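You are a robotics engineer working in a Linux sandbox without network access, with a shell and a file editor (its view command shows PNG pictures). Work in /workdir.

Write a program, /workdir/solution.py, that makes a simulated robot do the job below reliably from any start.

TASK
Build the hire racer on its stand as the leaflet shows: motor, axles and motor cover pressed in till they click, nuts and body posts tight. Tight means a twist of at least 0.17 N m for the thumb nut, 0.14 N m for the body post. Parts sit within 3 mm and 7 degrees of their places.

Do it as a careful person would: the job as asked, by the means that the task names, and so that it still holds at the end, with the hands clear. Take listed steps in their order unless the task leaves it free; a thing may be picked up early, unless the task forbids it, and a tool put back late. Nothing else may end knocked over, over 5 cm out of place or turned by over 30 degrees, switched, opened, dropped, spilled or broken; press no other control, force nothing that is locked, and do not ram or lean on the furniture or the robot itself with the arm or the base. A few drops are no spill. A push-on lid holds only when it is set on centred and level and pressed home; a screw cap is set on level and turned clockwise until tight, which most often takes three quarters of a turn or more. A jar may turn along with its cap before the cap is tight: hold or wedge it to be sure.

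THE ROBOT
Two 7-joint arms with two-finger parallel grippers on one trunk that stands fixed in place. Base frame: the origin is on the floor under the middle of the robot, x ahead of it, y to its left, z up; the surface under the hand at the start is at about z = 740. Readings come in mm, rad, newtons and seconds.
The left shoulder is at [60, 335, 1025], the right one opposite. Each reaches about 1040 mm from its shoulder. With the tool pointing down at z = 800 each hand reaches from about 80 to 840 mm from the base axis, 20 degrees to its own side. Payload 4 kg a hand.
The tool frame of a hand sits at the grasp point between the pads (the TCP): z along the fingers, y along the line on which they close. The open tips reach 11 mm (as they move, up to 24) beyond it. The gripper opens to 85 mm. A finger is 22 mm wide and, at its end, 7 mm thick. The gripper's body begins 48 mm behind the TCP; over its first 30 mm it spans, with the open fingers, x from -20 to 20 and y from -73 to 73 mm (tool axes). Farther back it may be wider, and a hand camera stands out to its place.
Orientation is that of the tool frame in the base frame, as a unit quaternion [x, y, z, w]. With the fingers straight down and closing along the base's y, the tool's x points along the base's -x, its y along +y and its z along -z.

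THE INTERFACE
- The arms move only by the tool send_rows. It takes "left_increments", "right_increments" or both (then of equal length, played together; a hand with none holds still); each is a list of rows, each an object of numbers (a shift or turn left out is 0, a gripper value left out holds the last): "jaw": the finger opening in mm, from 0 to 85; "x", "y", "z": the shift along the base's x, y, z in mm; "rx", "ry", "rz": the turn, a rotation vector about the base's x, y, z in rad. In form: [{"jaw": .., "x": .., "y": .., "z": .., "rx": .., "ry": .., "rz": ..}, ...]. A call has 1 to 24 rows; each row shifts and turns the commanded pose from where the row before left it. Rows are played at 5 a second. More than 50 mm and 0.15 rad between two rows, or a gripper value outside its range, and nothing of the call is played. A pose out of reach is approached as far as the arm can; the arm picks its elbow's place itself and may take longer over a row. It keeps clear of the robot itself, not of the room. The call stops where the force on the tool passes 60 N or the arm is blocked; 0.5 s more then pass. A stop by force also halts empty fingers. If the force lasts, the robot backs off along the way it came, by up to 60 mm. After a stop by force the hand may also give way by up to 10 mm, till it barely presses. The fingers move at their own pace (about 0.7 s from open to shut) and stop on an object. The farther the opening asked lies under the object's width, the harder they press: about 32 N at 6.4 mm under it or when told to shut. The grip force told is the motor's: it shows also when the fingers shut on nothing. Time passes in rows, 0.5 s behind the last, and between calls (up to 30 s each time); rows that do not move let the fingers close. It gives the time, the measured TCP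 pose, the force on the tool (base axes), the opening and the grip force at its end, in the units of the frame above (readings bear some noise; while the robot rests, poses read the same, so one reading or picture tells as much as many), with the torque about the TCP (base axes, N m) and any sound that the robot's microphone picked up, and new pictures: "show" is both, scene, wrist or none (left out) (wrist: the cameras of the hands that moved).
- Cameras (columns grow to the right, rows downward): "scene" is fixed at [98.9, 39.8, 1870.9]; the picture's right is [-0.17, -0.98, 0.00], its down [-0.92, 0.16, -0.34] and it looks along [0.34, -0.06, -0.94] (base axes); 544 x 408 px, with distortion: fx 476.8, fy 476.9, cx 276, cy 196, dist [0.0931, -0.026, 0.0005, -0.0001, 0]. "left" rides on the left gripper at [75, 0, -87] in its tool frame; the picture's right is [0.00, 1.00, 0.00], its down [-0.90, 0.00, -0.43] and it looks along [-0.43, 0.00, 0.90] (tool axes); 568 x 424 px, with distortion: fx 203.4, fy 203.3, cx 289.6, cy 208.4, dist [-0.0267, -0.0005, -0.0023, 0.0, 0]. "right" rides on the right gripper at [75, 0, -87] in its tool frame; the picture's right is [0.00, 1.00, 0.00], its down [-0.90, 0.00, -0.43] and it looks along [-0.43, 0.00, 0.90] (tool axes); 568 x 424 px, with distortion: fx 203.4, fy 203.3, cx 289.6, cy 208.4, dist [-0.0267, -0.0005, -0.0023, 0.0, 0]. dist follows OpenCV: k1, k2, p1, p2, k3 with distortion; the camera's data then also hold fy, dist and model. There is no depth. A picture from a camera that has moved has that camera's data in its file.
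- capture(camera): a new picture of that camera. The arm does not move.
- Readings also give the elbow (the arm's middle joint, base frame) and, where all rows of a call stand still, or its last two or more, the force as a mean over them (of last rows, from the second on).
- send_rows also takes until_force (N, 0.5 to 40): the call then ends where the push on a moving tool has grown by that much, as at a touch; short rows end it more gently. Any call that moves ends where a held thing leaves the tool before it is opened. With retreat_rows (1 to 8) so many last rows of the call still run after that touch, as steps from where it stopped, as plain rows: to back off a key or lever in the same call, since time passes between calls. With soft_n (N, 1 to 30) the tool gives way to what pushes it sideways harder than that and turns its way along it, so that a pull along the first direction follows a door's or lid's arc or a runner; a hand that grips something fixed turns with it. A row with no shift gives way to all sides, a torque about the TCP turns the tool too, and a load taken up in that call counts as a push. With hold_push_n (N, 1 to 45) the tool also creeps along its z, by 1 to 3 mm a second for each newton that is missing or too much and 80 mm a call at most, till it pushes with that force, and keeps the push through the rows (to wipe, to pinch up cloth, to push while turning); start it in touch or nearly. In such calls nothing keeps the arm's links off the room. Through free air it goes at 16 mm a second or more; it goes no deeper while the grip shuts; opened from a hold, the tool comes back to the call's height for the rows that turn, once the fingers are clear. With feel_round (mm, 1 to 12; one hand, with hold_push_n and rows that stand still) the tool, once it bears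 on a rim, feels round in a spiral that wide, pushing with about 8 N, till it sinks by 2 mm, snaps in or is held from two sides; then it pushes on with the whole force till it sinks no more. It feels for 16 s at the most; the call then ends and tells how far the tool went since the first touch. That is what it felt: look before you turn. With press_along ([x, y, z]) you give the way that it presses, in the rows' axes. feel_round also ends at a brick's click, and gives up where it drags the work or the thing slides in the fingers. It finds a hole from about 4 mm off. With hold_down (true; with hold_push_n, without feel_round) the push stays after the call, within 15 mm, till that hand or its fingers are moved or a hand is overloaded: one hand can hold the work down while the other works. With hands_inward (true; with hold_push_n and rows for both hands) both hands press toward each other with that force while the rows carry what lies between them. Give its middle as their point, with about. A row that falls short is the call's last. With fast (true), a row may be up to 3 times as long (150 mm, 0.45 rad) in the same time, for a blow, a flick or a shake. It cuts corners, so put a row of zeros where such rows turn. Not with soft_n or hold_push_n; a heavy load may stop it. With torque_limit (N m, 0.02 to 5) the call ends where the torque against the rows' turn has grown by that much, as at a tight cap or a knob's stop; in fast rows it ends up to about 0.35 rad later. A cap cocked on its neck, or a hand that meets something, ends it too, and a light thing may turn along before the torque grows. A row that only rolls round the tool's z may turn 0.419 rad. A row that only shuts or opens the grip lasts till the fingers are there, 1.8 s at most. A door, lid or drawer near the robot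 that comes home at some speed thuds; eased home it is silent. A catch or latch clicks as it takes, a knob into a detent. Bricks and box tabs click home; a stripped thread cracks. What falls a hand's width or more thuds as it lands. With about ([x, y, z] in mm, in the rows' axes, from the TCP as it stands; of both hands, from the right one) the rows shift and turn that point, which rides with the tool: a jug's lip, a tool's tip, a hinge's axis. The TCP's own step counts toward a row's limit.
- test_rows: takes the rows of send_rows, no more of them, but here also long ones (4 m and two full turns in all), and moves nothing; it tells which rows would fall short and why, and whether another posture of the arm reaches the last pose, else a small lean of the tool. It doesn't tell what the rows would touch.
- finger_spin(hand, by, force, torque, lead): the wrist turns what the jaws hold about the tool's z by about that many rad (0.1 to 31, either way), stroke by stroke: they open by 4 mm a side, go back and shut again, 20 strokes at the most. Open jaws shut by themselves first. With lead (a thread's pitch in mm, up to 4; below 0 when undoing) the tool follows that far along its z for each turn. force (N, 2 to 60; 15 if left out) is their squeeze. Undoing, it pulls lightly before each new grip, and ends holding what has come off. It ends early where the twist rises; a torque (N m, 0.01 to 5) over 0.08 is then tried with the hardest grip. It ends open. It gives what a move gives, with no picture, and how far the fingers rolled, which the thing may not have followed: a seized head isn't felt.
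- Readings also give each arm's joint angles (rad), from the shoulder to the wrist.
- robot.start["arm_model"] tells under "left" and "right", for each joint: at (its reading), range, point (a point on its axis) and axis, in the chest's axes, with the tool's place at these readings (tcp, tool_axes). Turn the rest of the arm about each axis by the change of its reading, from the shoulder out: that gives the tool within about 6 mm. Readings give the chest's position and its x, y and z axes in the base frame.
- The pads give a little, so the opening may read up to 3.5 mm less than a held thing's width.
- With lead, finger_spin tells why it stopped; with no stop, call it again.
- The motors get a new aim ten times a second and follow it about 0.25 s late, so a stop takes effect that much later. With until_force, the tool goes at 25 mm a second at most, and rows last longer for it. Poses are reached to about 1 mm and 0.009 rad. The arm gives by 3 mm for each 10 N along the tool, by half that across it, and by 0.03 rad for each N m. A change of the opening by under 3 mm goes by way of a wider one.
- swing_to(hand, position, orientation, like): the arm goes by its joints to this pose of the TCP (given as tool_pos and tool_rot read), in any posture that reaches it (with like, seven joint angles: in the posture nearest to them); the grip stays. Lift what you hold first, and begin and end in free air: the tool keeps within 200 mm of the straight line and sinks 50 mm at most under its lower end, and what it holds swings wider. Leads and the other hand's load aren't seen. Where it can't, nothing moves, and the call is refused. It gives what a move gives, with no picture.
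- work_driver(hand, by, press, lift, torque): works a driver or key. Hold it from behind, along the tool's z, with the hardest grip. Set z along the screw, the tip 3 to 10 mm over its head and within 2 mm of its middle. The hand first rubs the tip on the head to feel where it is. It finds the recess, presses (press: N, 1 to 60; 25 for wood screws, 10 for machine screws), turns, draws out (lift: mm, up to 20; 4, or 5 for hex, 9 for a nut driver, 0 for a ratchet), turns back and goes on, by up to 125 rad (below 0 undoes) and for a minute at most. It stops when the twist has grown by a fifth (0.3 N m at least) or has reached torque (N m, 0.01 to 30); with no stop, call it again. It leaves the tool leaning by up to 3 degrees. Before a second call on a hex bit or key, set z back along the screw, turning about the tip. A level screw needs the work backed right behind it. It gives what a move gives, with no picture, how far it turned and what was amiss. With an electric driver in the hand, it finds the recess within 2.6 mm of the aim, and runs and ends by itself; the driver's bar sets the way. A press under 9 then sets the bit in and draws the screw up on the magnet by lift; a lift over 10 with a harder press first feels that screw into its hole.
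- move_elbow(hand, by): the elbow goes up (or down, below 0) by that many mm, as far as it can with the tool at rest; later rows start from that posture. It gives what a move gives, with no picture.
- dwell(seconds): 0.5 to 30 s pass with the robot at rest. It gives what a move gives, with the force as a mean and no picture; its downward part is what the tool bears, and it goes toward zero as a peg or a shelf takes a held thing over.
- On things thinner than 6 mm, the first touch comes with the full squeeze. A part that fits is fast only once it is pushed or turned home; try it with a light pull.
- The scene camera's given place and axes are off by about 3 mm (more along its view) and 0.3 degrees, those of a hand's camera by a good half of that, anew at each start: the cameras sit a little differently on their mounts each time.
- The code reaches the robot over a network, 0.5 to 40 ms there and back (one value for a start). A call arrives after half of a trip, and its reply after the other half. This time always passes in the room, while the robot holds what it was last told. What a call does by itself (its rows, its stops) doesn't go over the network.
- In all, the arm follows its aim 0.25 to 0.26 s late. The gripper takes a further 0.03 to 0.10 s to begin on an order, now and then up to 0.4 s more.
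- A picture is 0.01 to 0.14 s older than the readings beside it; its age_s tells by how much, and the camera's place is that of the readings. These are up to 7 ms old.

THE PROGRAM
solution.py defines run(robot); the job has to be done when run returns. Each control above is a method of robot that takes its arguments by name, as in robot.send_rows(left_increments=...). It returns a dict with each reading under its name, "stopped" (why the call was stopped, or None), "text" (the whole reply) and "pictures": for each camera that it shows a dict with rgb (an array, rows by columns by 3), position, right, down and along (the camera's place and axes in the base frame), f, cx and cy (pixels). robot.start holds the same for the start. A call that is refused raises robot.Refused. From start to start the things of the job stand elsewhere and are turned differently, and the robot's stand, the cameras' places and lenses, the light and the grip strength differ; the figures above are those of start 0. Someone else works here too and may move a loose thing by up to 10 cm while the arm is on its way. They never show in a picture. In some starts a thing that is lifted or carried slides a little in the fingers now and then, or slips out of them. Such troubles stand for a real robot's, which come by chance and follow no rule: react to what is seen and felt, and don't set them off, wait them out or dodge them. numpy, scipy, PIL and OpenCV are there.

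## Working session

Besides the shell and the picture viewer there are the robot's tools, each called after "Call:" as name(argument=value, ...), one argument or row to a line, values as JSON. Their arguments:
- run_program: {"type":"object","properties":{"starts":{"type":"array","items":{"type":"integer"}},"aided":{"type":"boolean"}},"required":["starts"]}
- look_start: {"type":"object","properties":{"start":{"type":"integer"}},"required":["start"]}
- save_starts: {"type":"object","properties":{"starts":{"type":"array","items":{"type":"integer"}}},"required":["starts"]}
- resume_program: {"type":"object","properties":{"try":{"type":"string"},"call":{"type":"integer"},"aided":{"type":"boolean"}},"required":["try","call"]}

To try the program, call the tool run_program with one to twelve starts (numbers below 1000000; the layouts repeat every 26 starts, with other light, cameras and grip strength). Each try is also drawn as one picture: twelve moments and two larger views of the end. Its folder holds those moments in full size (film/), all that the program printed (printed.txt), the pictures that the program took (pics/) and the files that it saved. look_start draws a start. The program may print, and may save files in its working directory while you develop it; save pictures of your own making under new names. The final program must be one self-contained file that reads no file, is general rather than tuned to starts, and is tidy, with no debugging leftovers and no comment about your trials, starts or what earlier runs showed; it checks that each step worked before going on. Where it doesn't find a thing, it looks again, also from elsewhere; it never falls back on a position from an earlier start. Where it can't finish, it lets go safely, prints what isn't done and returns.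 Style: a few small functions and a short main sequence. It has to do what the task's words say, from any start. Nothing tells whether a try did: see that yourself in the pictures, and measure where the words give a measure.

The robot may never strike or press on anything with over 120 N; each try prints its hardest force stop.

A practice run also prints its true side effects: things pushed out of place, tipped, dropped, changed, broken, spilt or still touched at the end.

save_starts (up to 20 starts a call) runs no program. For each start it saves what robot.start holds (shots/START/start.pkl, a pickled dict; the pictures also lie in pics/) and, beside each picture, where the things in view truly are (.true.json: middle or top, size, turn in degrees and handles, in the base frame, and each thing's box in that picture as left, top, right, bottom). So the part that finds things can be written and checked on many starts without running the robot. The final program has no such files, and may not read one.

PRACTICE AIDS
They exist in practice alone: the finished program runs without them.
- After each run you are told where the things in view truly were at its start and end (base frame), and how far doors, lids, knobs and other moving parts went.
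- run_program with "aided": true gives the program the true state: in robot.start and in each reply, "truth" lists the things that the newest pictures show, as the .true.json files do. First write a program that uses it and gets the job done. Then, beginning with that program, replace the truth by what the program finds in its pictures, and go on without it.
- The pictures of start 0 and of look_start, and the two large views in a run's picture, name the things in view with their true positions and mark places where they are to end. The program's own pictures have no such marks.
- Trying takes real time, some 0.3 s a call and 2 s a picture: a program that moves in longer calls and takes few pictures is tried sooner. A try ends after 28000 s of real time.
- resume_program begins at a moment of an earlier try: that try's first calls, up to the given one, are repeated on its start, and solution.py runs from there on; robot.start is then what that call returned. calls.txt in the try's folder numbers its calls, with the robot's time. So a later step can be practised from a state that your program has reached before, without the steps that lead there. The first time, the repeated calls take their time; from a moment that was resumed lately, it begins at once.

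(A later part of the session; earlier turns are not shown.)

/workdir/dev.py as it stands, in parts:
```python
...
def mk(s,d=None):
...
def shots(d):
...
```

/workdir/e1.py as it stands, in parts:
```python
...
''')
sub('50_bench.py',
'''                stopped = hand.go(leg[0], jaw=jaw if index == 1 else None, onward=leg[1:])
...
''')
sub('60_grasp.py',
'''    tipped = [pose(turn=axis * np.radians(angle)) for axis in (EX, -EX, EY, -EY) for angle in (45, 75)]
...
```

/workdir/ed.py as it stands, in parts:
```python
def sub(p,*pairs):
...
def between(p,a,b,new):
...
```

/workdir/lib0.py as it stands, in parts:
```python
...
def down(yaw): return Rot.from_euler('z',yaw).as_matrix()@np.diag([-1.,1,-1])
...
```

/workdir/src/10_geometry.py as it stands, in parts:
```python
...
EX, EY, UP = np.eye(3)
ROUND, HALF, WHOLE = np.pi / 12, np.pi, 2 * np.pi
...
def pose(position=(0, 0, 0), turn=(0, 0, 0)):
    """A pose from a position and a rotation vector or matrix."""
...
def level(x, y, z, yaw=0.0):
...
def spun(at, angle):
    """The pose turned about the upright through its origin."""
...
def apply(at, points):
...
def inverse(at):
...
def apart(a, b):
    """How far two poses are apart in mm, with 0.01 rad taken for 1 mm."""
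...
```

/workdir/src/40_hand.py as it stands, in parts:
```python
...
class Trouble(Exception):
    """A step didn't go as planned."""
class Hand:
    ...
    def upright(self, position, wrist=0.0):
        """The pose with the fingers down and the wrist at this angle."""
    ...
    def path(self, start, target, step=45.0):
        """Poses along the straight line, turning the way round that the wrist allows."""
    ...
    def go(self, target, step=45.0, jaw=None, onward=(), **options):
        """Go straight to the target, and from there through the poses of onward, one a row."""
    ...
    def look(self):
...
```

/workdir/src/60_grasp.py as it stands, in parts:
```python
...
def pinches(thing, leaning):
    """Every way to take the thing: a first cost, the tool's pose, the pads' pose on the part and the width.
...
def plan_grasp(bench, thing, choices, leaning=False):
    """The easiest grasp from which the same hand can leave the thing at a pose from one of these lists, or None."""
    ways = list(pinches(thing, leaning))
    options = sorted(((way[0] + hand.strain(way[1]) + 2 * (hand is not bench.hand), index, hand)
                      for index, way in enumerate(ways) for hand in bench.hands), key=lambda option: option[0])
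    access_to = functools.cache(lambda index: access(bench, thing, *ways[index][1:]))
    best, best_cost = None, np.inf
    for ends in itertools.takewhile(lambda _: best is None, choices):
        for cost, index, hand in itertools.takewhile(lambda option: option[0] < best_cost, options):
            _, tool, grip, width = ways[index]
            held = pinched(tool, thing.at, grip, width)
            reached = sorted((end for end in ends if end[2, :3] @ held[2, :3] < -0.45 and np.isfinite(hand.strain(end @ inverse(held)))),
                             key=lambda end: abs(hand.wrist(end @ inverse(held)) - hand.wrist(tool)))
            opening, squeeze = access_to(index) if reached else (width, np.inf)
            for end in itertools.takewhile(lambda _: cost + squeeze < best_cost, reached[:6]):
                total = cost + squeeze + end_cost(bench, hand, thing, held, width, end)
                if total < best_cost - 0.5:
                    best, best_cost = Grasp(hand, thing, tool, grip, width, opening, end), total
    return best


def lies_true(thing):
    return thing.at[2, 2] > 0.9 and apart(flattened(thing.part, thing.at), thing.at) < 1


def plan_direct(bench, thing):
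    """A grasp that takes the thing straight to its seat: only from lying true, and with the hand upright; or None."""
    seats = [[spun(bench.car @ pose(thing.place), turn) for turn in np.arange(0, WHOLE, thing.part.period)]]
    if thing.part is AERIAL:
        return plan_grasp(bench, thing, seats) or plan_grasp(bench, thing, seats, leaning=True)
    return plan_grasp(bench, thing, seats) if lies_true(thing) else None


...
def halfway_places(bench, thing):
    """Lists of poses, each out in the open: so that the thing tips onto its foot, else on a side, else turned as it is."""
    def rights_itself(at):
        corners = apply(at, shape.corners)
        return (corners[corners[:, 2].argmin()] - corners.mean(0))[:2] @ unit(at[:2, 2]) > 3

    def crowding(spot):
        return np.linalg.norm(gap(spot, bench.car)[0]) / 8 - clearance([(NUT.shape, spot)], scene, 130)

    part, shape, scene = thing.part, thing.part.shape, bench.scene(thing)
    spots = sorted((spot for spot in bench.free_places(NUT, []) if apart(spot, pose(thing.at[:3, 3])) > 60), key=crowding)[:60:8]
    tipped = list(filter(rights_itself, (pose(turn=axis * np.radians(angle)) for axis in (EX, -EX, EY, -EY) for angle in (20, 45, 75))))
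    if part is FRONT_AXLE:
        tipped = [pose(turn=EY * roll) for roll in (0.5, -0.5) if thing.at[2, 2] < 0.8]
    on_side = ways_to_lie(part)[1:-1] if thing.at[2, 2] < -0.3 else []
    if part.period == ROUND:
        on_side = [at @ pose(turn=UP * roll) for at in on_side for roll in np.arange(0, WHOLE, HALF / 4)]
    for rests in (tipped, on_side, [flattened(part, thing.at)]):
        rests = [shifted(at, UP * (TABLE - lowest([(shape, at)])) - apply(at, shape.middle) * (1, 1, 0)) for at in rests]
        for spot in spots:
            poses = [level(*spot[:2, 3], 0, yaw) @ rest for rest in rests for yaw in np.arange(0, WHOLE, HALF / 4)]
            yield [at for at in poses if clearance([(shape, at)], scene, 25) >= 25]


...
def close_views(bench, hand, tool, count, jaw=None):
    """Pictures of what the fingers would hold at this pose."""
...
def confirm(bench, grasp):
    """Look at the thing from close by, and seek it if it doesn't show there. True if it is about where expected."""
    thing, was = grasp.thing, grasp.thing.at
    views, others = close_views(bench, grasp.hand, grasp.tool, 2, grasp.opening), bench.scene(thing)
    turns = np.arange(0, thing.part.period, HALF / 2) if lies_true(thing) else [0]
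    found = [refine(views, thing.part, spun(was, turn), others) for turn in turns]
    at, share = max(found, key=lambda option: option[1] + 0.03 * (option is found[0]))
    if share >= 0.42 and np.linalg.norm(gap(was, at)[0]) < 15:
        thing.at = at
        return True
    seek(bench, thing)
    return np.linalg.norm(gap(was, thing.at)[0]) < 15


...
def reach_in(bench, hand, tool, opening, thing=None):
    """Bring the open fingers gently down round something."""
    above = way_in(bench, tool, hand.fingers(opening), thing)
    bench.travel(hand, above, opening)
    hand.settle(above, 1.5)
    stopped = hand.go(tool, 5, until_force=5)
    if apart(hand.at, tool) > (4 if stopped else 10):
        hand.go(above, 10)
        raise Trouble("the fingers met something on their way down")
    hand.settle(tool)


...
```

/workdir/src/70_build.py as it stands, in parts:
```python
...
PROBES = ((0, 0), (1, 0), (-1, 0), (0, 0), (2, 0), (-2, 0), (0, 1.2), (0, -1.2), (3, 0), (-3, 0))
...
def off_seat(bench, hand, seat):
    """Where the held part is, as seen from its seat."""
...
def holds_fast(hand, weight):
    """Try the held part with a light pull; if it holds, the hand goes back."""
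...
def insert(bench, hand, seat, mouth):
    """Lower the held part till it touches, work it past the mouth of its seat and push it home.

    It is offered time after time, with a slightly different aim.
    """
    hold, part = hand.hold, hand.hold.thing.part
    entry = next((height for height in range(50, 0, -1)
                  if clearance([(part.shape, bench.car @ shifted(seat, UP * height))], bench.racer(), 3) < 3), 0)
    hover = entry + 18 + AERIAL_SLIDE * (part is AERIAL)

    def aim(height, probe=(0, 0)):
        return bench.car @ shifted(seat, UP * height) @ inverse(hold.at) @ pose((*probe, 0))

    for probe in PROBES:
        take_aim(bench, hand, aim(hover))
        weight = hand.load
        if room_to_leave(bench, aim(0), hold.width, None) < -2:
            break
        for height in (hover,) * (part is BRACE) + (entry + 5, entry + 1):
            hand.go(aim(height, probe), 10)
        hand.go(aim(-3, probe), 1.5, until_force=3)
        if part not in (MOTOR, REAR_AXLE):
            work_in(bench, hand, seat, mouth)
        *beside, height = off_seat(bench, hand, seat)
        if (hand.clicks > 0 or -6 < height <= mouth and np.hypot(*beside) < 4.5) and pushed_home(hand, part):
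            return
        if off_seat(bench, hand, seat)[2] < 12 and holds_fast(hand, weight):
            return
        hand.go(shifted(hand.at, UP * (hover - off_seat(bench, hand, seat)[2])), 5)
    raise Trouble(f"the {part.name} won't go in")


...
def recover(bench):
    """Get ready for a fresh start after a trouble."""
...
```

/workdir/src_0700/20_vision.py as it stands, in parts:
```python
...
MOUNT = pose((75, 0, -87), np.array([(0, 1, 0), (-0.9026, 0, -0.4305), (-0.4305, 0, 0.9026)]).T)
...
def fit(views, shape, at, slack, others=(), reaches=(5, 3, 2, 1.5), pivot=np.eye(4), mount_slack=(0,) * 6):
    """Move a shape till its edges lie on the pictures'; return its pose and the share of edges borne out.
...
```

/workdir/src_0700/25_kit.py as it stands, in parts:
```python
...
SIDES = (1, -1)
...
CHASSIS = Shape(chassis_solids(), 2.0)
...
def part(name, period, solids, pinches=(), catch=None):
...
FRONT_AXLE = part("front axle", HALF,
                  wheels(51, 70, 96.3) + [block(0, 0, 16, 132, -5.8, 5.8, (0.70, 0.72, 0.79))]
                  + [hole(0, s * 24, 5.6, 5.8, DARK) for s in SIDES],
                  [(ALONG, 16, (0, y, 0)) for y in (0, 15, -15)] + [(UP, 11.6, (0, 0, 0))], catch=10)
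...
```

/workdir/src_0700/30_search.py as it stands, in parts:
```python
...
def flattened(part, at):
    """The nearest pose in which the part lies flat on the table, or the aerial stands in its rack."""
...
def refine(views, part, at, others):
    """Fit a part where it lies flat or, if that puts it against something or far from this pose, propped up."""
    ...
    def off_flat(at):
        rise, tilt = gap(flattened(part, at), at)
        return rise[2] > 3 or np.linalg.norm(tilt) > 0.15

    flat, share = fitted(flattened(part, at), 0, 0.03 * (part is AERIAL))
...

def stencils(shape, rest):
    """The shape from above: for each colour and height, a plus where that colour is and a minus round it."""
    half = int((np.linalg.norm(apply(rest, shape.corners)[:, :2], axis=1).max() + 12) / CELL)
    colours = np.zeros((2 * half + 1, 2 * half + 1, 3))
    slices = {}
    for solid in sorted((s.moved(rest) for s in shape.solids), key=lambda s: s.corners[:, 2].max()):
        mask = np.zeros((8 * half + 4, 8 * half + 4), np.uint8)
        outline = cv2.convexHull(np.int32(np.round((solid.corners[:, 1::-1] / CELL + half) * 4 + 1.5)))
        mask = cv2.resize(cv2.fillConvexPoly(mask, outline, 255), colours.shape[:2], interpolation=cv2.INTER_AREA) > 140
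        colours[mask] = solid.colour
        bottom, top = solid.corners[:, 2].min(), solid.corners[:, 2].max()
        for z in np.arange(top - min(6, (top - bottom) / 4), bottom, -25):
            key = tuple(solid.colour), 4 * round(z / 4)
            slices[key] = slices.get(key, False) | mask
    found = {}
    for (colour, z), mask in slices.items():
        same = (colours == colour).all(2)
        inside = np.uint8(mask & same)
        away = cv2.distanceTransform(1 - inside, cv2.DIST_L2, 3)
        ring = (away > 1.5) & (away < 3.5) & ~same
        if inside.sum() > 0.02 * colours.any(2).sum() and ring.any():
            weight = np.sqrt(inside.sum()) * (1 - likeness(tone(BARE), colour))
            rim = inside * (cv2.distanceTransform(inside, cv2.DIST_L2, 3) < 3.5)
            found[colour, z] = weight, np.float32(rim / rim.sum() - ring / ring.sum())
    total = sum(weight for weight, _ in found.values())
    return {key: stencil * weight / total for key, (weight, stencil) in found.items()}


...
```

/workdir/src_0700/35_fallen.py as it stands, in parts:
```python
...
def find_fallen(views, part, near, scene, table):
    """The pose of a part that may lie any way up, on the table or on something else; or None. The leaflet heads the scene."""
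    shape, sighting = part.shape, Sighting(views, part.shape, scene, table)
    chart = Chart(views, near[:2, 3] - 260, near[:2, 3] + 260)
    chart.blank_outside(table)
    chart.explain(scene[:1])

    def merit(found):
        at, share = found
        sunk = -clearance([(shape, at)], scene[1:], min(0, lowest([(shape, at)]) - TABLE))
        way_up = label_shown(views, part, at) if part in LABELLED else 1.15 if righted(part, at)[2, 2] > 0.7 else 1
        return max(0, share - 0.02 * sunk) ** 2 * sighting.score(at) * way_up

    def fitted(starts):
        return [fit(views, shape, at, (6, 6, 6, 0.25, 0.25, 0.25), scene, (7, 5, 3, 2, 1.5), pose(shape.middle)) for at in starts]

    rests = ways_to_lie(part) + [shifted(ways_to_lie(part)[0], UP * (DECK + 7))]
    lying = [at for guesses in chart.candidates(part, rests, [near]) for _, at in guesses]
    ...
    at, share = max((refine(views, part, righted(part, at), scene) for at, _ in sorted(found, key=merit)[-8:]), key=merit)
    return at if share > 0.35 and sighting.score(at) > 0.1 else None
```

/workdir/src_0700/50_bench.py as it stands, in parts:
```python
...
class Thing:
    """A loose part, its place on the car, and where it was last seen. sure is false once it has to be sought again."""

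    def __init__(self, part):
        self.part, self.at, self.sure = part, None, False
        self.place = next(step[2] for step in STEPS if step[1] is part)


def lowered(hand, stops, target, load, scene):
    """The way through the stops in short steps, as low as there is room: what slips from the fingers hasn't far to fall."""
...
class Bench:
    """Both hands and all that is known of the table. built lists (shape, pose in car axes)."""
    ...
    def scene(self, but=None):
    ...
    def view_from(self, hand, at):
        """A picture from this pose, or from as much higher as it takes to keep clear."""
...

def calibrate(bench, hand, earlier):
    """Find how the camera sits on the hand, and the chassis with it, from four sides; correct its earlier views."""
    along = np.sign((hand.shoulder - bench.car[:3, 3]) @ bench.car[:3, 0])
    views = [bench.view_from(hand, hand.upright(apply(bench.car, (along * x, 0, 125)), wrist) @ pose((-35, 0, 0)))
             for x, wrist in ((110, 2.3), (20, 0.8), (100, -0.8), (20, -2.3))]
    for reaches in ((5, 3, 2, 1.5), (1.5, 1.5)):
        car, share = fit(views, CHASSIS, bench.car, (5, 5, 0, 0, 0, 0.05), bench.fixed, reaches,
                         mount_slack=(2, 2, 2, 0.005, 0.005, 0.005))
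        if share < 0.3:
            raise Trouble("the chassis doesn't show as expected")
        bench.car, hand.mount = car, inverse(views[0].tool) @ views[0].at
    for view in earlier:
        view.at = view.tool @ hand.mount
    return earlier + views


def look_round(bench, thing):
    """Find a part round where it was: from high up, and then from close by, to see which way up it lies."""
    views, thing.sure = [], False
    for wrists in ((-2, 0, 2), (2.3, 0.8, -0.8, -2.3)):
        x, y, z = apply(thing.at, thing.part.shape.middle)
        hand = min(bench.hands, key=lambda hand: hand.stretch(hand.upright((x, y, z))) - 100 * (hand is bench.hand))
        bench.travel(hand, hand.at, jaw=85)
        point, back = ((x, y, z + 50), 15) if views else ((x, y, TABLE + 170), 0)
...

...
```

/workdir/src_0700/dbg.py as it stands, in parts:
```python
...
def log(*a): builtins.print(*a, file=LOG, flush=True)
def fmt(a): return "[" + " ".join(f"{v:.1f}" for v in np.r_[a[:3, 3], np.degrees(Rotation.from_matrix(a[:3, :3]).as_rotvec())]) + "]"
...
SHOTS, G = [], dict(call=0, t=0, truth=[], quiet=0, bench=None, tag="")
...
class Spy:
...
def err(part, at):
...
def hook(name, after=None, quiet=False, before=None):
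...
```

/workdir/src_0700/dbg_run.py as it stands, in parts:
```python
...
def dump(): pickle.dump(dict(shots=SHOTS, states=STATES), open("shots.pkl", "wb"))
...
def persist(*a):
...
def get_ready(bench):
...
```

View /workdir/v/a.png

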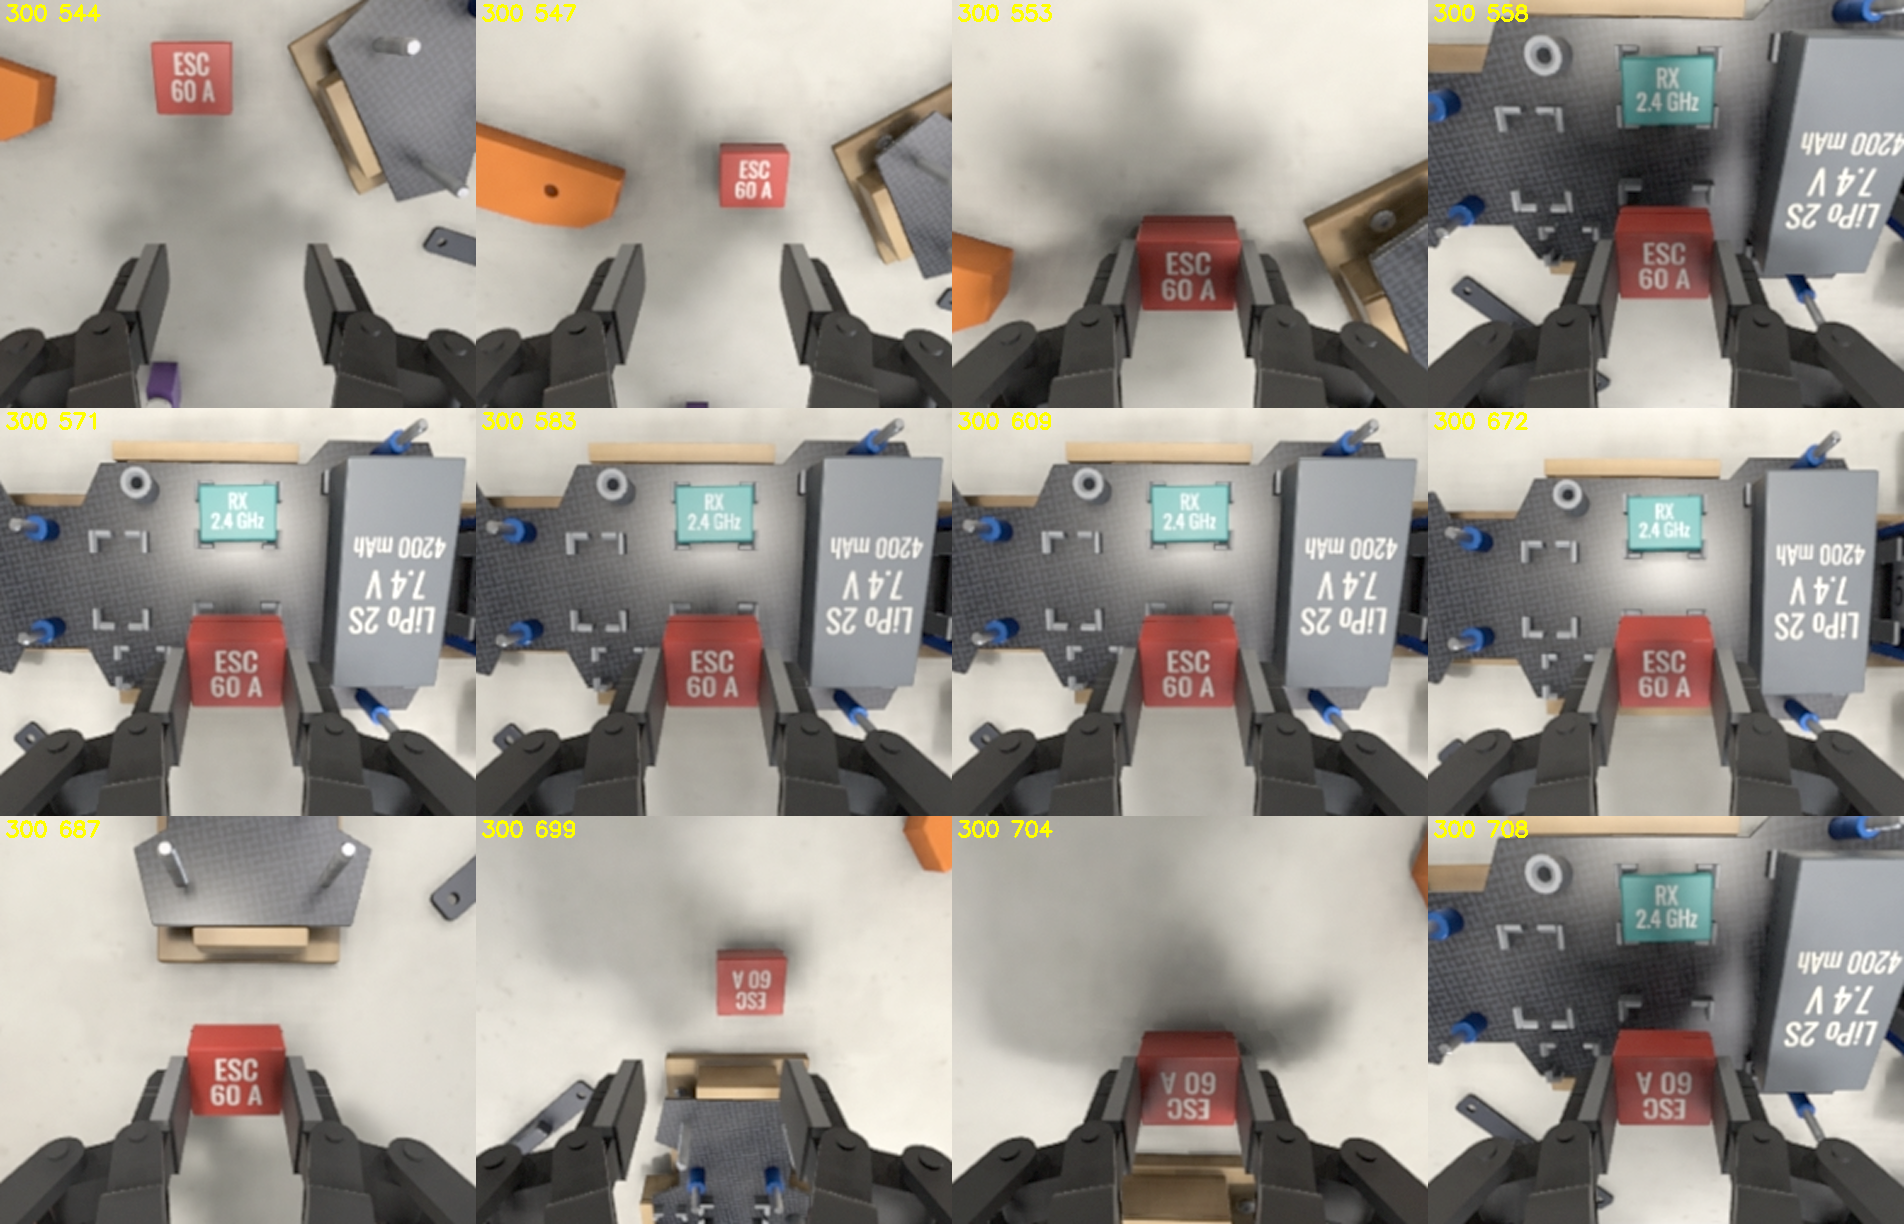

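```bash
cd /workdir && cat > /tmp/e.py <<'EOF'
import sys; sys.path.insert(0,'/workdir')
from ed import *
between('50_bench.py','def calibrate','def look_round','''def calibrate(bench, hand, earlier):
    """Find how the camera sits on the hand, and the chassis with it, from four sides; correct its earlier views."""
    def trial(depth):
        car = bench.car
        for view in views:
            view.at = view.tool @ MOUNT @ pose(UP * depth)
        for reaches in ((12, 8), (8, 5), (5, 3), (3, 2), (2, 1.5), (1.5, 1.5)):
            car, share = fit(views, CHASSIS, car, (5, 5, 0, 0, 0, 0.05), bench.fixed, reaches, mount_slack=(2, 2, 2, 0.005, 0.005, 0.005))
        return share, car, inverse(views[0].tool) @ views[0].at

    along = np.sign((hand.shoulder - bench.car[:3, 3]) @ bench.car[:3, 0])
    views = [bench.view_from(hand, hand.upright(apply(bench.car, (along * x, 0, 125)), wrist) @ pose((-35, 0, 0)))
             for x, wrist in ((110, 2.3), (20, 0.8), (100, -0.8), (20, -2.3))]
    share, car, mount = max(map(trial, (0, 4, -4)), key=lambda found: found[0])
    if share < 0.4:
        raise Trouble("the chassis doesn't show as expected")
    bench.car, hand.mount = car, mount
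    for view in earlier + views:
        view.at = view.tool @ mount
    return earlier + views


''')
sub('50_bench.py','''    """A loose part, its place on the car, and where it was last seen. sure is false once it has to be sought again."""

    def __init__(self, part):
        self.part, self.at, self.sure = part, None, False
''','''    """A loose part, its place on the car, and where it was last seen.

    sure is false once it has to be sought again; barred lists the poses at which the fingers didn't get round it.
    """

    def __init__(self, part):
        self.part, self.at, self.sure, self.barred = part, None, False, []
''')
sub('30_search.py','''def stencils(''','''def lies_true(part, at):
    return at[2, 2] > 0.9 and apart(flattened(part, at), at) < 1


def resolve(views, part, at, others):
    """Refine a pose and those easily taken for it: the front axle's at other rolls, a standing part's at quarter turns."""
    if part is FRONT_AXLE:
        starts = [at @ pose(turn=EY * roll) for roll in (0, 0.4, -0.4, 0.8, -0.8, 1.2, -1.2, 1.57)]
    else:
        starts = [spun(at, turn) for turn in np.arange(0, part.period, HALF / 2)] if lies_true(part, at) else [at]
    found = [refine(views, part, start, others) for start in starts]
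    return max(found, key=lambda option: option[1] + 0.03 * (option is found[0]))


def stencils(''')
sub('35_fallen.py','''    return at if share > 0.35 and''','''    if part is FRONT_AXLE:
        at, share = resolve(views, part, at, scene)
        at = at @ pose(turn=EY * HALF * (at[:3, 2] @ near[:3, 2] < 0))
    return at if share > 0.35 and''')
sub('60_grasp.py','''def lies_true(thing):
    return thing.at[2, 2] > 0.9 and apart(flattened(thing.part, thing.at), thing.at) < 1


''','',
'if lies_true(thing) else None','if lies_true(thing.part, thing.at) else None',
'''    views, others = close_views(bench, grasp.hand, grasp.tool, 2, grasp.opening), bench.scene(thing)
    turns = np.arange(0, thing.part.period, HALF / 2) if lies_true(thing) else [0]
    found = [refine(views, thing.part, spun(was, turn), others) for turn in turns]
    at, share = max(found, key=lambda option: option[1] + 0.03 * (option is found[0]))
''','''    at, share = resolve(close_views(bench, grasp.hand, grasp.tool, 2, grasp.opening), thing.part, was, bench.scene(thing))
''',
'''    ways = list(pinches(thing, leaning))
''','''    ways = [way for way in pinches(thing, leaning) if all(apart(way[1], tool) > 5 for tool in thing.barred)]
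''',
'''        hand.go(above, 10)
        raise Trouble("the fingers met''','''        hand.go(above, 10)
        if thing:
            thing.sure, thing.barred = False, thing.barred[-3:] + [tool]
        raise Trouble("the fingers met''',
'''    """Lists of poses, each out in the open: so that the thing tips onto its foot, else on a side, else turned as it is."""''',
'''    """Lists of poses, each out in the open: so that the thing tips onto its foot, else on a side, else turned as it is.

    The front axle rests on its wheels at any roll, so it is rolled upright by stages.
    """''',
'''    if part is FRONT_AXLE:
        tipped = [pose(turn=EY * roll) for roll in (0.5, -0.5) if thing.at[2, 2] < 0.8]
''','',
'''    for rests in (tipped, on_side, [flattened(part, thing.at)]):
''','''    stages = [tipped, on_side]
    if part is FRONT_AXLE:
        stages = [[pose(turn=EY * roll * side) for side in SIDES] for roll in (0.65, 1.57, 2.22) if thing.at[2, 2] < np.cos(roll + 0.1)]
    for rests in stages + [[flattened(part, thing.at)]]:
''')
sub('70_build.py','''    for probe in PROBES:
''','''    mute = 0
    for probe in itertools.takewhile(lambda _: mute < 2 or part is not FRONT_AXLE, PROBES):
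''',
'''        if off_seat(bench, hand, seat)[2] < 12 and holds_fast(hand, weight):
''','''        mute += off_seat(bench, hand, seat)[2] < 4
        if off_seat(bench, hand, seat)[2] < 12 and holds_fast(hand, weight):
''',
'''    raise Trouble(f"the {part.name} won't go in")
''','''    if mute and part is FRONT_AXLE:
        recover(bench)
        hold.thing.at = hold.thing.at @ pose(turn=EY * HALF)
    raise Trouble(f"the {part.name} won't go in")
''',
'''    It is offered time after time, with a slightly different aim.
''','''    It is offered time after time, with a slightly different aim. The front axle looks the same both ways up: if it
    goes right down its studs and doesn't click, it is laid aside and taken to be upside down.
''')
EOF
python3 /tmp/e.py && cat > t23.py <<'EOF'
# front axle roll against truth
from dev import *
runs=sorted(glob.glob('runs/02[3-6]*'))[int(sys.argv[1])::2]
for d in runs:
    try: D=shots(d)
    except Exception as e: continue
    S=D['shots']; seen=set()
    for a,b in zip(S,S[1:]):
        if 'front axle' not in a['tag'] or a['held'] or b['held'] or 'file' not in b: continue
        def tr(s):
            T=s['truth']; T=T.get('things',[]) if isinstance(T,dict) else T
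            T=[t for t in T if t['name']=='front axle']; return T and (tuple(T[0]['centre']),T[0]['yaw'],T[0]['tilt'])
        t=tr(a)
        if not t or t!=tr(b) or t[0][2]>768 or max(a['tool'][2,3],b['tool'][2,3])>870: continue
        if sum(k[0]==t for k in seen)>=2: continue
        seen.add((t,a['call']))
        V=[mk(a),mk(b)]; t0=time.process_time()
        starts=[flattened(FRONT_AXLE,level(*t[0],np.radians(t[1]+y))) for y in ((0,) if t[2]<60 else (0,45,90,135))]
        at,sh=max((resolve(V,FRONT_AXLE,s,[(CHASSIS,a['car'])]) for s in starts),key=lambda o:o[1])
        print(d[5:],a['call'],'true',t[2],'found',round(np.degrees(np.arccos(at[2,2]))),round(sh,2),round(time.process_time()-t0,1),flush=True)
EOF
export OMP_NUM_THREADS=1; (timeout 100 python3 t23.py 0 > /tmp/o0 2>&1 & timeout 100 python3 t23.py 1 > /tmp/o1 2>&1; wait); cat /tmp/o0 /tmp/o1; grep -n "lies_true" src/* exp*.py
```

```text
023_start126 611 true 8 found 0 0.74 1.0
023_start146 541 true 8 found 0 0.69 0.9
024_start134 1784 true 8 found 0 0.7 1.0
024_start142 1079 true 78 found 90 0.74 3.4
024_start142 1096 true 78 found 78 0.71 3.7
024_start142 1118 true 99 found 90 0.73 3.7
024_start142 1141 true 84 found 90 0.69 3.8
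024_start142 1165 true 84 found 90 0.65 3.6
024_start142 1187 true 96 found 90 0.71 3.8
024_start142 1209 true 84 found 90 0.66 3.6
024_start142 1231 true 96 found 90 0.67 3.6
024_start142 1253 true 84 found 90 0.66 3.7
026_start209 553 true 8 found 0 0.75 1.0
026_start209 644 true 7 found 0 0.6 0.8
026_start212 622 true 20 found 21 0.81 0.7
026_start212 640 true 20 found 21 0.81 0.9
026_start212 671 true 9 found 10 0.81 0.8
023_start145 584 true 8 found 0 0.69 0.9
023_start154 589 true 6 found 0 0.72 0.9
024_start137 2226 true 8 found 0 0.68 1.0
024_start137 2253 true 22 found 21 0.7 0.9
/workdir/t23.py:20: RuntimeWarning: invalid value encountered in arccos
  print(d[5:],a['call'],'true',t[2],'found',round(np.degrees(np.arccos(at[2,2]))),round(sh,2),round(time.process_time()-t0,1),flush=True)
Traceback (most recent call last):
  File "/workdir/t23.py", line 20, in <module>
    print(d[5:],a['call'],'true',t[2],'found',round(np.degrees(np.arccos(at[2,2]))),round(sh,2),round(time.process_time()-t0,1),flush=True)
                                              ~~~~~^^^^^^^^^^^^^^^^^^^^^^^^^^^^^^^^
ValueError: cannot convert float NaN to integer
src/30_search.py:45:def lies_true(part, at):
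src/30_search.py:54:        starts = [spun(at, turn) for turn in np.arange(0, part.period, HALF / 2)] if lies_true(part, at) else [at]
src/60_grasp.py:131:    return plan_grasp(bench, thing, seats) if lies_true(thing.part, thing.at) else None
```

```bash
cd /workdir && python3 - <<'EOF'
from ed import *
sub('30_search.py','''        return rise[2] > 3 or np.linalg.norm(tilt) > 0.15
''','''        return rise[2] > 3 or np.linalg.norm(tilt) > (0.26 if part is FRONT_AXLE else 0.15)
''')
EOF
cat src/dbg_run.py > exp9.py && cat >> exp9.py <<'EOF'
hook("put_down", lambda r, s, b, h, p: fmt(p))
def run(robot):
    robot = Spy(robot); bench = Bench(robot)
    try:
        get_ready(bench)
        thing = next(t for t in bench.things if t.part is FRONT_AXLE)
        thing.at = thing.at @ pose(turn=EY * HALF)
        _Trouble = Trouble.__init__; count = [0]
        def limited(self, text):
            _Trouble(self, text); count[0] += 1
            if count[0] > 3: raise Stop
        Trouble.__init__ = limited
        persist(bench, press_in, FRONT_AXLE, (108, 0, 52))
        bench.hand.look(); log("FINAL " + err(FRONT_AXLE, bench.car @ pose((108, 0, 52))))
    except Stop: pass
    except Exception:
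        log("CRASH " + traceback.format_exc()); print(traceback.format_exc()[-600:])
    log(f"END t={G['t']:.0f} call {G['call']} cpu {time.process_time():.0f}"); dump()
EOF
./build.sh exp9.py
```

```text
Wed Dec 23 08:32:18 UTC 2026
```

Call:
run_program(
  starts=[300,302,117,211],
  aided=true,
)

```text
start 300: the program ran to its end; ended at 1002 s after 471 calls; force stops 0; side effects: none; picture: runs/029_start300/film.png
truly, at the start (base frame, mm): short battery middle [566.0, 172.0, 752.0], turned 127.0 degrees; steering servo middle [496.0, 269.0, 756.0], turned -121.0 degrees; speed controller middle [675.0, 123.0, 750.0], turned -121.0 degrees; radio receiver middle [470.0, 108.0, 748.0], turned -53.0 degrees; lap transponder middle [524.0, -216.0, 747.0], turned 27.0 degrees; battery brace middle [472.0, 5.0, 747.0], turned -139.0 degrees; foam bumper middle [747.0, 242.0, 750.0], turned -140.0 degrees; aerial tube middle [709.0, -343.0, 803.0], turned -90.0 degrees; electric motor middle [498.0, -381.0, 758.0], turned -112.0 degrees; rear axle middle [529.0, -497.0, 768.0], turned -81.0 degrees; front axle middle [462.0, -195.0, 766.0], turned 0.0 degrees; motor cover middle [604.0, -380.0, 748.0], turned -132.0 degrees; thumb nut middle [794.0, -409.0, 747.0], turned 26.0 degrees; thumb nut middle [784.0, -257.0, 747.0], turned -82.0 degrees; body post middle [519.0, -291.0, 771.0], turned 79.0 degrees; body post middle [643.0, -396.0, 751.0], turned -76.0 degrees
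truly, at the end (base frame, mm): short battery middle [566.0, 172.0, 752.0], turned 127.0 degrees; steering servo middle [496.0, 269.0, 756.0], turned -121.0 degrees; speed controller middle [675.0, 123.0, 750.0], turned -121.0 degrees; radio receiver middle [470.0, 108.0, 748.0], turned -53.0 degrees; lap transponder middle [524.0, -216.0, 747.0], turned 27.0 degrees; battery brace middle [472.0, 5.0, 747.0], turned -139.0 degrees; foam bumper middle [747.0, 242.0, 750.0], turned -140.0 degrees; electric motor middle [498.0, -381.0, 758.0], turned -112.0 degrees; rear axle middle [529.0, -497.0, 768.0], turned -81.0 degrees; front axle middle [649.0, 402.0, 766.0], turned -90.0 degrees; motor cover middle [604.0, -380.0, 748.0], turned -132.0 degrees; thumb nut middle [794.0, -409.0, 747.0], turned 26.0 degrees; thumb nut middle [784.0, -257.0, 747.0], turned -82.0 degrees; body post middle [519.0, -291.0, 771.0], turned 79.0 degrees; body post middle [643.0, -396.0, 751.0], turned -76.0 degrees; grip tub middle [980.0, 420.0, 759.0], turned -100.0 degrees
the fingers missed the front axle; trying again
the fingers missed the front axle; trying again
the front axle won't go in; trying again

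start 302: the program ran to its end; ended at 713 s after 337 calls; force stops 0; side effects: pc front is still touched; picture: runs/029_start302/film.png
truly, at the start (base frame, mm): short battery middle [274.0, -3.0, 752.0], turned 15.0 degrees; steering servo middle [318.0, 206.0, 756.0], turned 111.0 degrees; speed controller middle [230.0, 307.0, 750.0], turned -123.0 degrees; radio receiver middle [289.0, 146.0, 748.0], turned 141.0 degrees; lap transponder middle [448.0, 95.0, 747.0], turned 107.0 degrees; battery brace middle [531.0, 14.0, 747.0], turned 71.0 degrees; foam bumper middle [576.0, 253.0, 750.0], turned 80.0 degrees; aerial tube middle [624.0, -292.0, 803.0], turned -82.0 degrees; electric motor middle [376.0, -400.0, 758.0], turned -100.0 degrees; rear axle middle [322.0, -483.0, 768.0], turned -92.0 degrees; front axle middle [270.0, -218.0, 766.0], turned 7.0 degrees; motor cover middle [452.0, -315.0, 748.0], turned 80.0 degrees; thumb nut middle [474.0, -205.0, 749.0], turned 72.0 degrees; thumb nut middle [444.0, -617.0, 747.0], turned 59.0 degrees; body post middle [267.0, -357.0, 771.0], turned 147.0 degrees; body post middle [556.0, -157.0, 771.0], turned 119.0 degrees
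truly, at the end (base frame, mm): short battery middle [275.0, -99.0, 752.0], turned 0.0 degrees; steering servo middle [318.0, 206.0, 756.0], turned 111.0 degrees; speed controller middle [230.0, 307.0, 750.0], turned -123.0 degrees; radio receiver middle [289.0, 146.0, 748.0], turned 141.0 degrees; battery brace middle [526.0, 125.0, 747.0], turned 135.0 degrees; foam bumper middle [576.0, 253.0, 750.0], turned 80.0 degrees; aerial tube middle [624.0, -292.0, 803.0], turned -82.0 degrees; electric motor middle [376.0, -400.0, 758.0], turned -100.0 degrees; rear axle middle [322.0, -483.0, 768.0], turned -92.0 degrees; front axle middle [175.0, -99.0, 761.0], turned 0.0 degrees; motor cover middle [452.0, -315.0, 748.0], turned 80.0 degrees; thumb nut middle [474.0, -205.0, 749.0], turned 72.0 degrees; thumb nut middle [444.0, -617.0, 747.0], turned 59.0 degrees; body post middle [267.0, -357.0, 771.0], turned 147.0 degrees; body post middle [556.0, -157.0, 771.0], turned 119.0 degrees; peg board middle [634.0, -368.0, 753.0], turned -82.0 degrees
the fingers met something on their way down; trying again
the front axle wasn't found; trying again
the front axle wasn't found; trying again

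start 117: the program ran to its end; ended at 841 s after 424 calls; force stops 0; side effects: pc front is still touched; picture: runs/029_start117/film.png
truly, at the start (base frame, mm): short battery middle [525.0, 304.0, 752.0], turned -15.0 degrees; steering servo middle [705.0, 255.0, 756.0], turned -12.0 degrees; speed controller middle [607.0, 215.0, 750.0], turned -50.0 degrees; radio receiver middle [579.0, 135.0, 748.0], turned 86.0 degrees; lap transponder middle [618.0, 313.0, 747.0], turned -149.0 degrees; battery brace middle [401.0, 179.0, 747.0], turned 67.0 degrees; foam bumper middle [355.0, 430.0, 750.0], turned -105.0 degrees; aerial tube middle [559.0, -243.0, 803.0], turned -90.0 degrees; electric motor middle [307.0, -284.0, 758.0], turned -80.0 degrees; rear axle middle [411.0, -379.0, 768.0], turned -87.0 degrees; front axle middle [318.0, -129.0, 766.0], turned -12.0 degrees; motor cover middle [427.0, -255.0, 748.0], turned -81.0 degrees; thumb nut middle [676.0, -257.0, 747.0], turned 119.0 degrees; thumb nut middle [478.0, -185.0, 749.0], turned -123.0 degrees; body post middle [599.0, -352.0, 771.0], turned -145.0 degrees; body post middle [422.0, -486.0, 771.0], turned -116.0 degrees
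truly, at the end (base frame, mm): short battery middle [525.0, 304.0, 752.0], turned -15.0 degrees; steering servo middle [705.0, 255.0, 756.0], turned -12.0 degrees; speed controller middle [607.0, 215.0, 750.0], turned -50.0 degrees; radio receiver middle [426.0, 224.0, 748.0], turned 180.0 degrees; lap transponder middle [618.0, 313.0, 747.0], turned -149.0 degrees; battery brace middle [325.0, 75.0, 747.0], turned 90.0 degrees; foam bumper middle [355.0, 430.0, 750.0], turned -105.0 degrees; aerial tube middle [559.0, -243.0, 803.0], turned -90.0 degrees; electric motor middle [307.0, -284.0, 758.0], turned -80.0 degrees; rear axle middle [411.0, -379.0, 768.0], turned -87.0 degrees; front axle middle [467.0, 108.0, 842.0], turned 90.0 degrees; motor cover middle [427.0, -255.0, 748.0], turned -81.0 degrees; thumb nut middle [676.0, -257.0, 747.0], turned 119.0 degrees; thumb nut middle [478.0, -185.0, 749.0], turned -123.0 degrees; body post middle [599.0, -352.0, 771.0], turned -145.0 degrees; body post middle [422.0, -486.0, 771.0], turned -116.0 degrees
the left hand can't reach that far; trying again
the front axle has shifted in the fingers; trying again

start 211: the program ran to its end; ended at 997 s after 425 calls; force stops 0; side effects: pc front on the floor; picture: runs/029_start211/film.png
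truly, at the start (base frame, mm): short battery middle [637.0, 373.0, 752.0], turned 40.0 degrees; steering servo middle [489.0, 260.0, 756.0], turned 159.0 degrees; speed controller middle [420.0, 423.0, 750.0], turned -55.0 degrees; radio receiver middle [845.0, 290.0, 748.0], turned 50.0 degrees; lap transponder middle [576.0, 268.0, 747.0], turned 171.0 degrees; battery brace middle [445.0, 127.0, 747.0], turned 19.0 degrees; foam bumper middle [669.0, 134.0, 750.0], turned 92.0 degrees; aerial tube middle [679.0, -210.0, 803.0], turned -104.0 degrees; electric motor middle [458.0, -230.0, 758.0], turned -64.0 degrees; rear axle middle [479.0, -335.0, 768.0], turned -96.0 degrees; front axle middle [432.0, -27.0, 766.0], turned -16.0 degrees; motor cover middle [667.0, -57.0, 748.0], turned 53.0 degrees; thumb nut middle [762.0, -408.0, 747.0], turned -138.0 degrees; thumb nut middle [546.0, -218.0, 747.0], turned 58.0 degrees; body post middle [671.0, -158.0, 771.0], turned 55.0 degrees; body post middle [623.0, -163.0, 771.0], turned 73.0 degrees
truly, at the end (base frame, mm): short battery middle [637.0, 373.0, 752.0], turned 40.0 degrees; steering servo middle [489.0, 260.0, 756.0], turned 159.0 degrees; speed controller middle [420.0, 423.0, 750.0], turned -55.0 degrees; radio receiver middle [845.0, 290.0, 748.0], turned 50.0 degrees; lap transponder middle [576.0, 268.0, 747.0], turned 171.0 degrees; battery brace middle [445.0, 127.0, 747.0], turned 19.0 degrees; foam bumper middle [501.0, 352.0, 750.0], turned -180.0 degrees; aerial tube middle [679.0, -210.0, 803.0], turned -104.0 degrees; electric motor middle [458.0, -230.0, 758.0], turned -64.0 degrees; rear axle middle [479.0, -335.0, 768.0], turned -96.0 degrees; front axle middle [497.0, 118.0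, 26.0], turned 49.0 degrees; motor cover middle [667.0, -57.0, 748.0], turned 53.0 degrees; thumb nut middle [762.0, -408.0, 747.0], turned -138.0 degrees; thumb nut middle [546.0, -218.0, 747.0], turned 58.0 degrees; body post middle [671.0, -158.0, 771.0], turned 55.0 degrees; body post middle [623.0, -163.0, 771.0], turned 73.0 degrees
the front axle wasn't found; trying again
the front axle wasn't found; trying again
the front axle wasn't found; trying again
```

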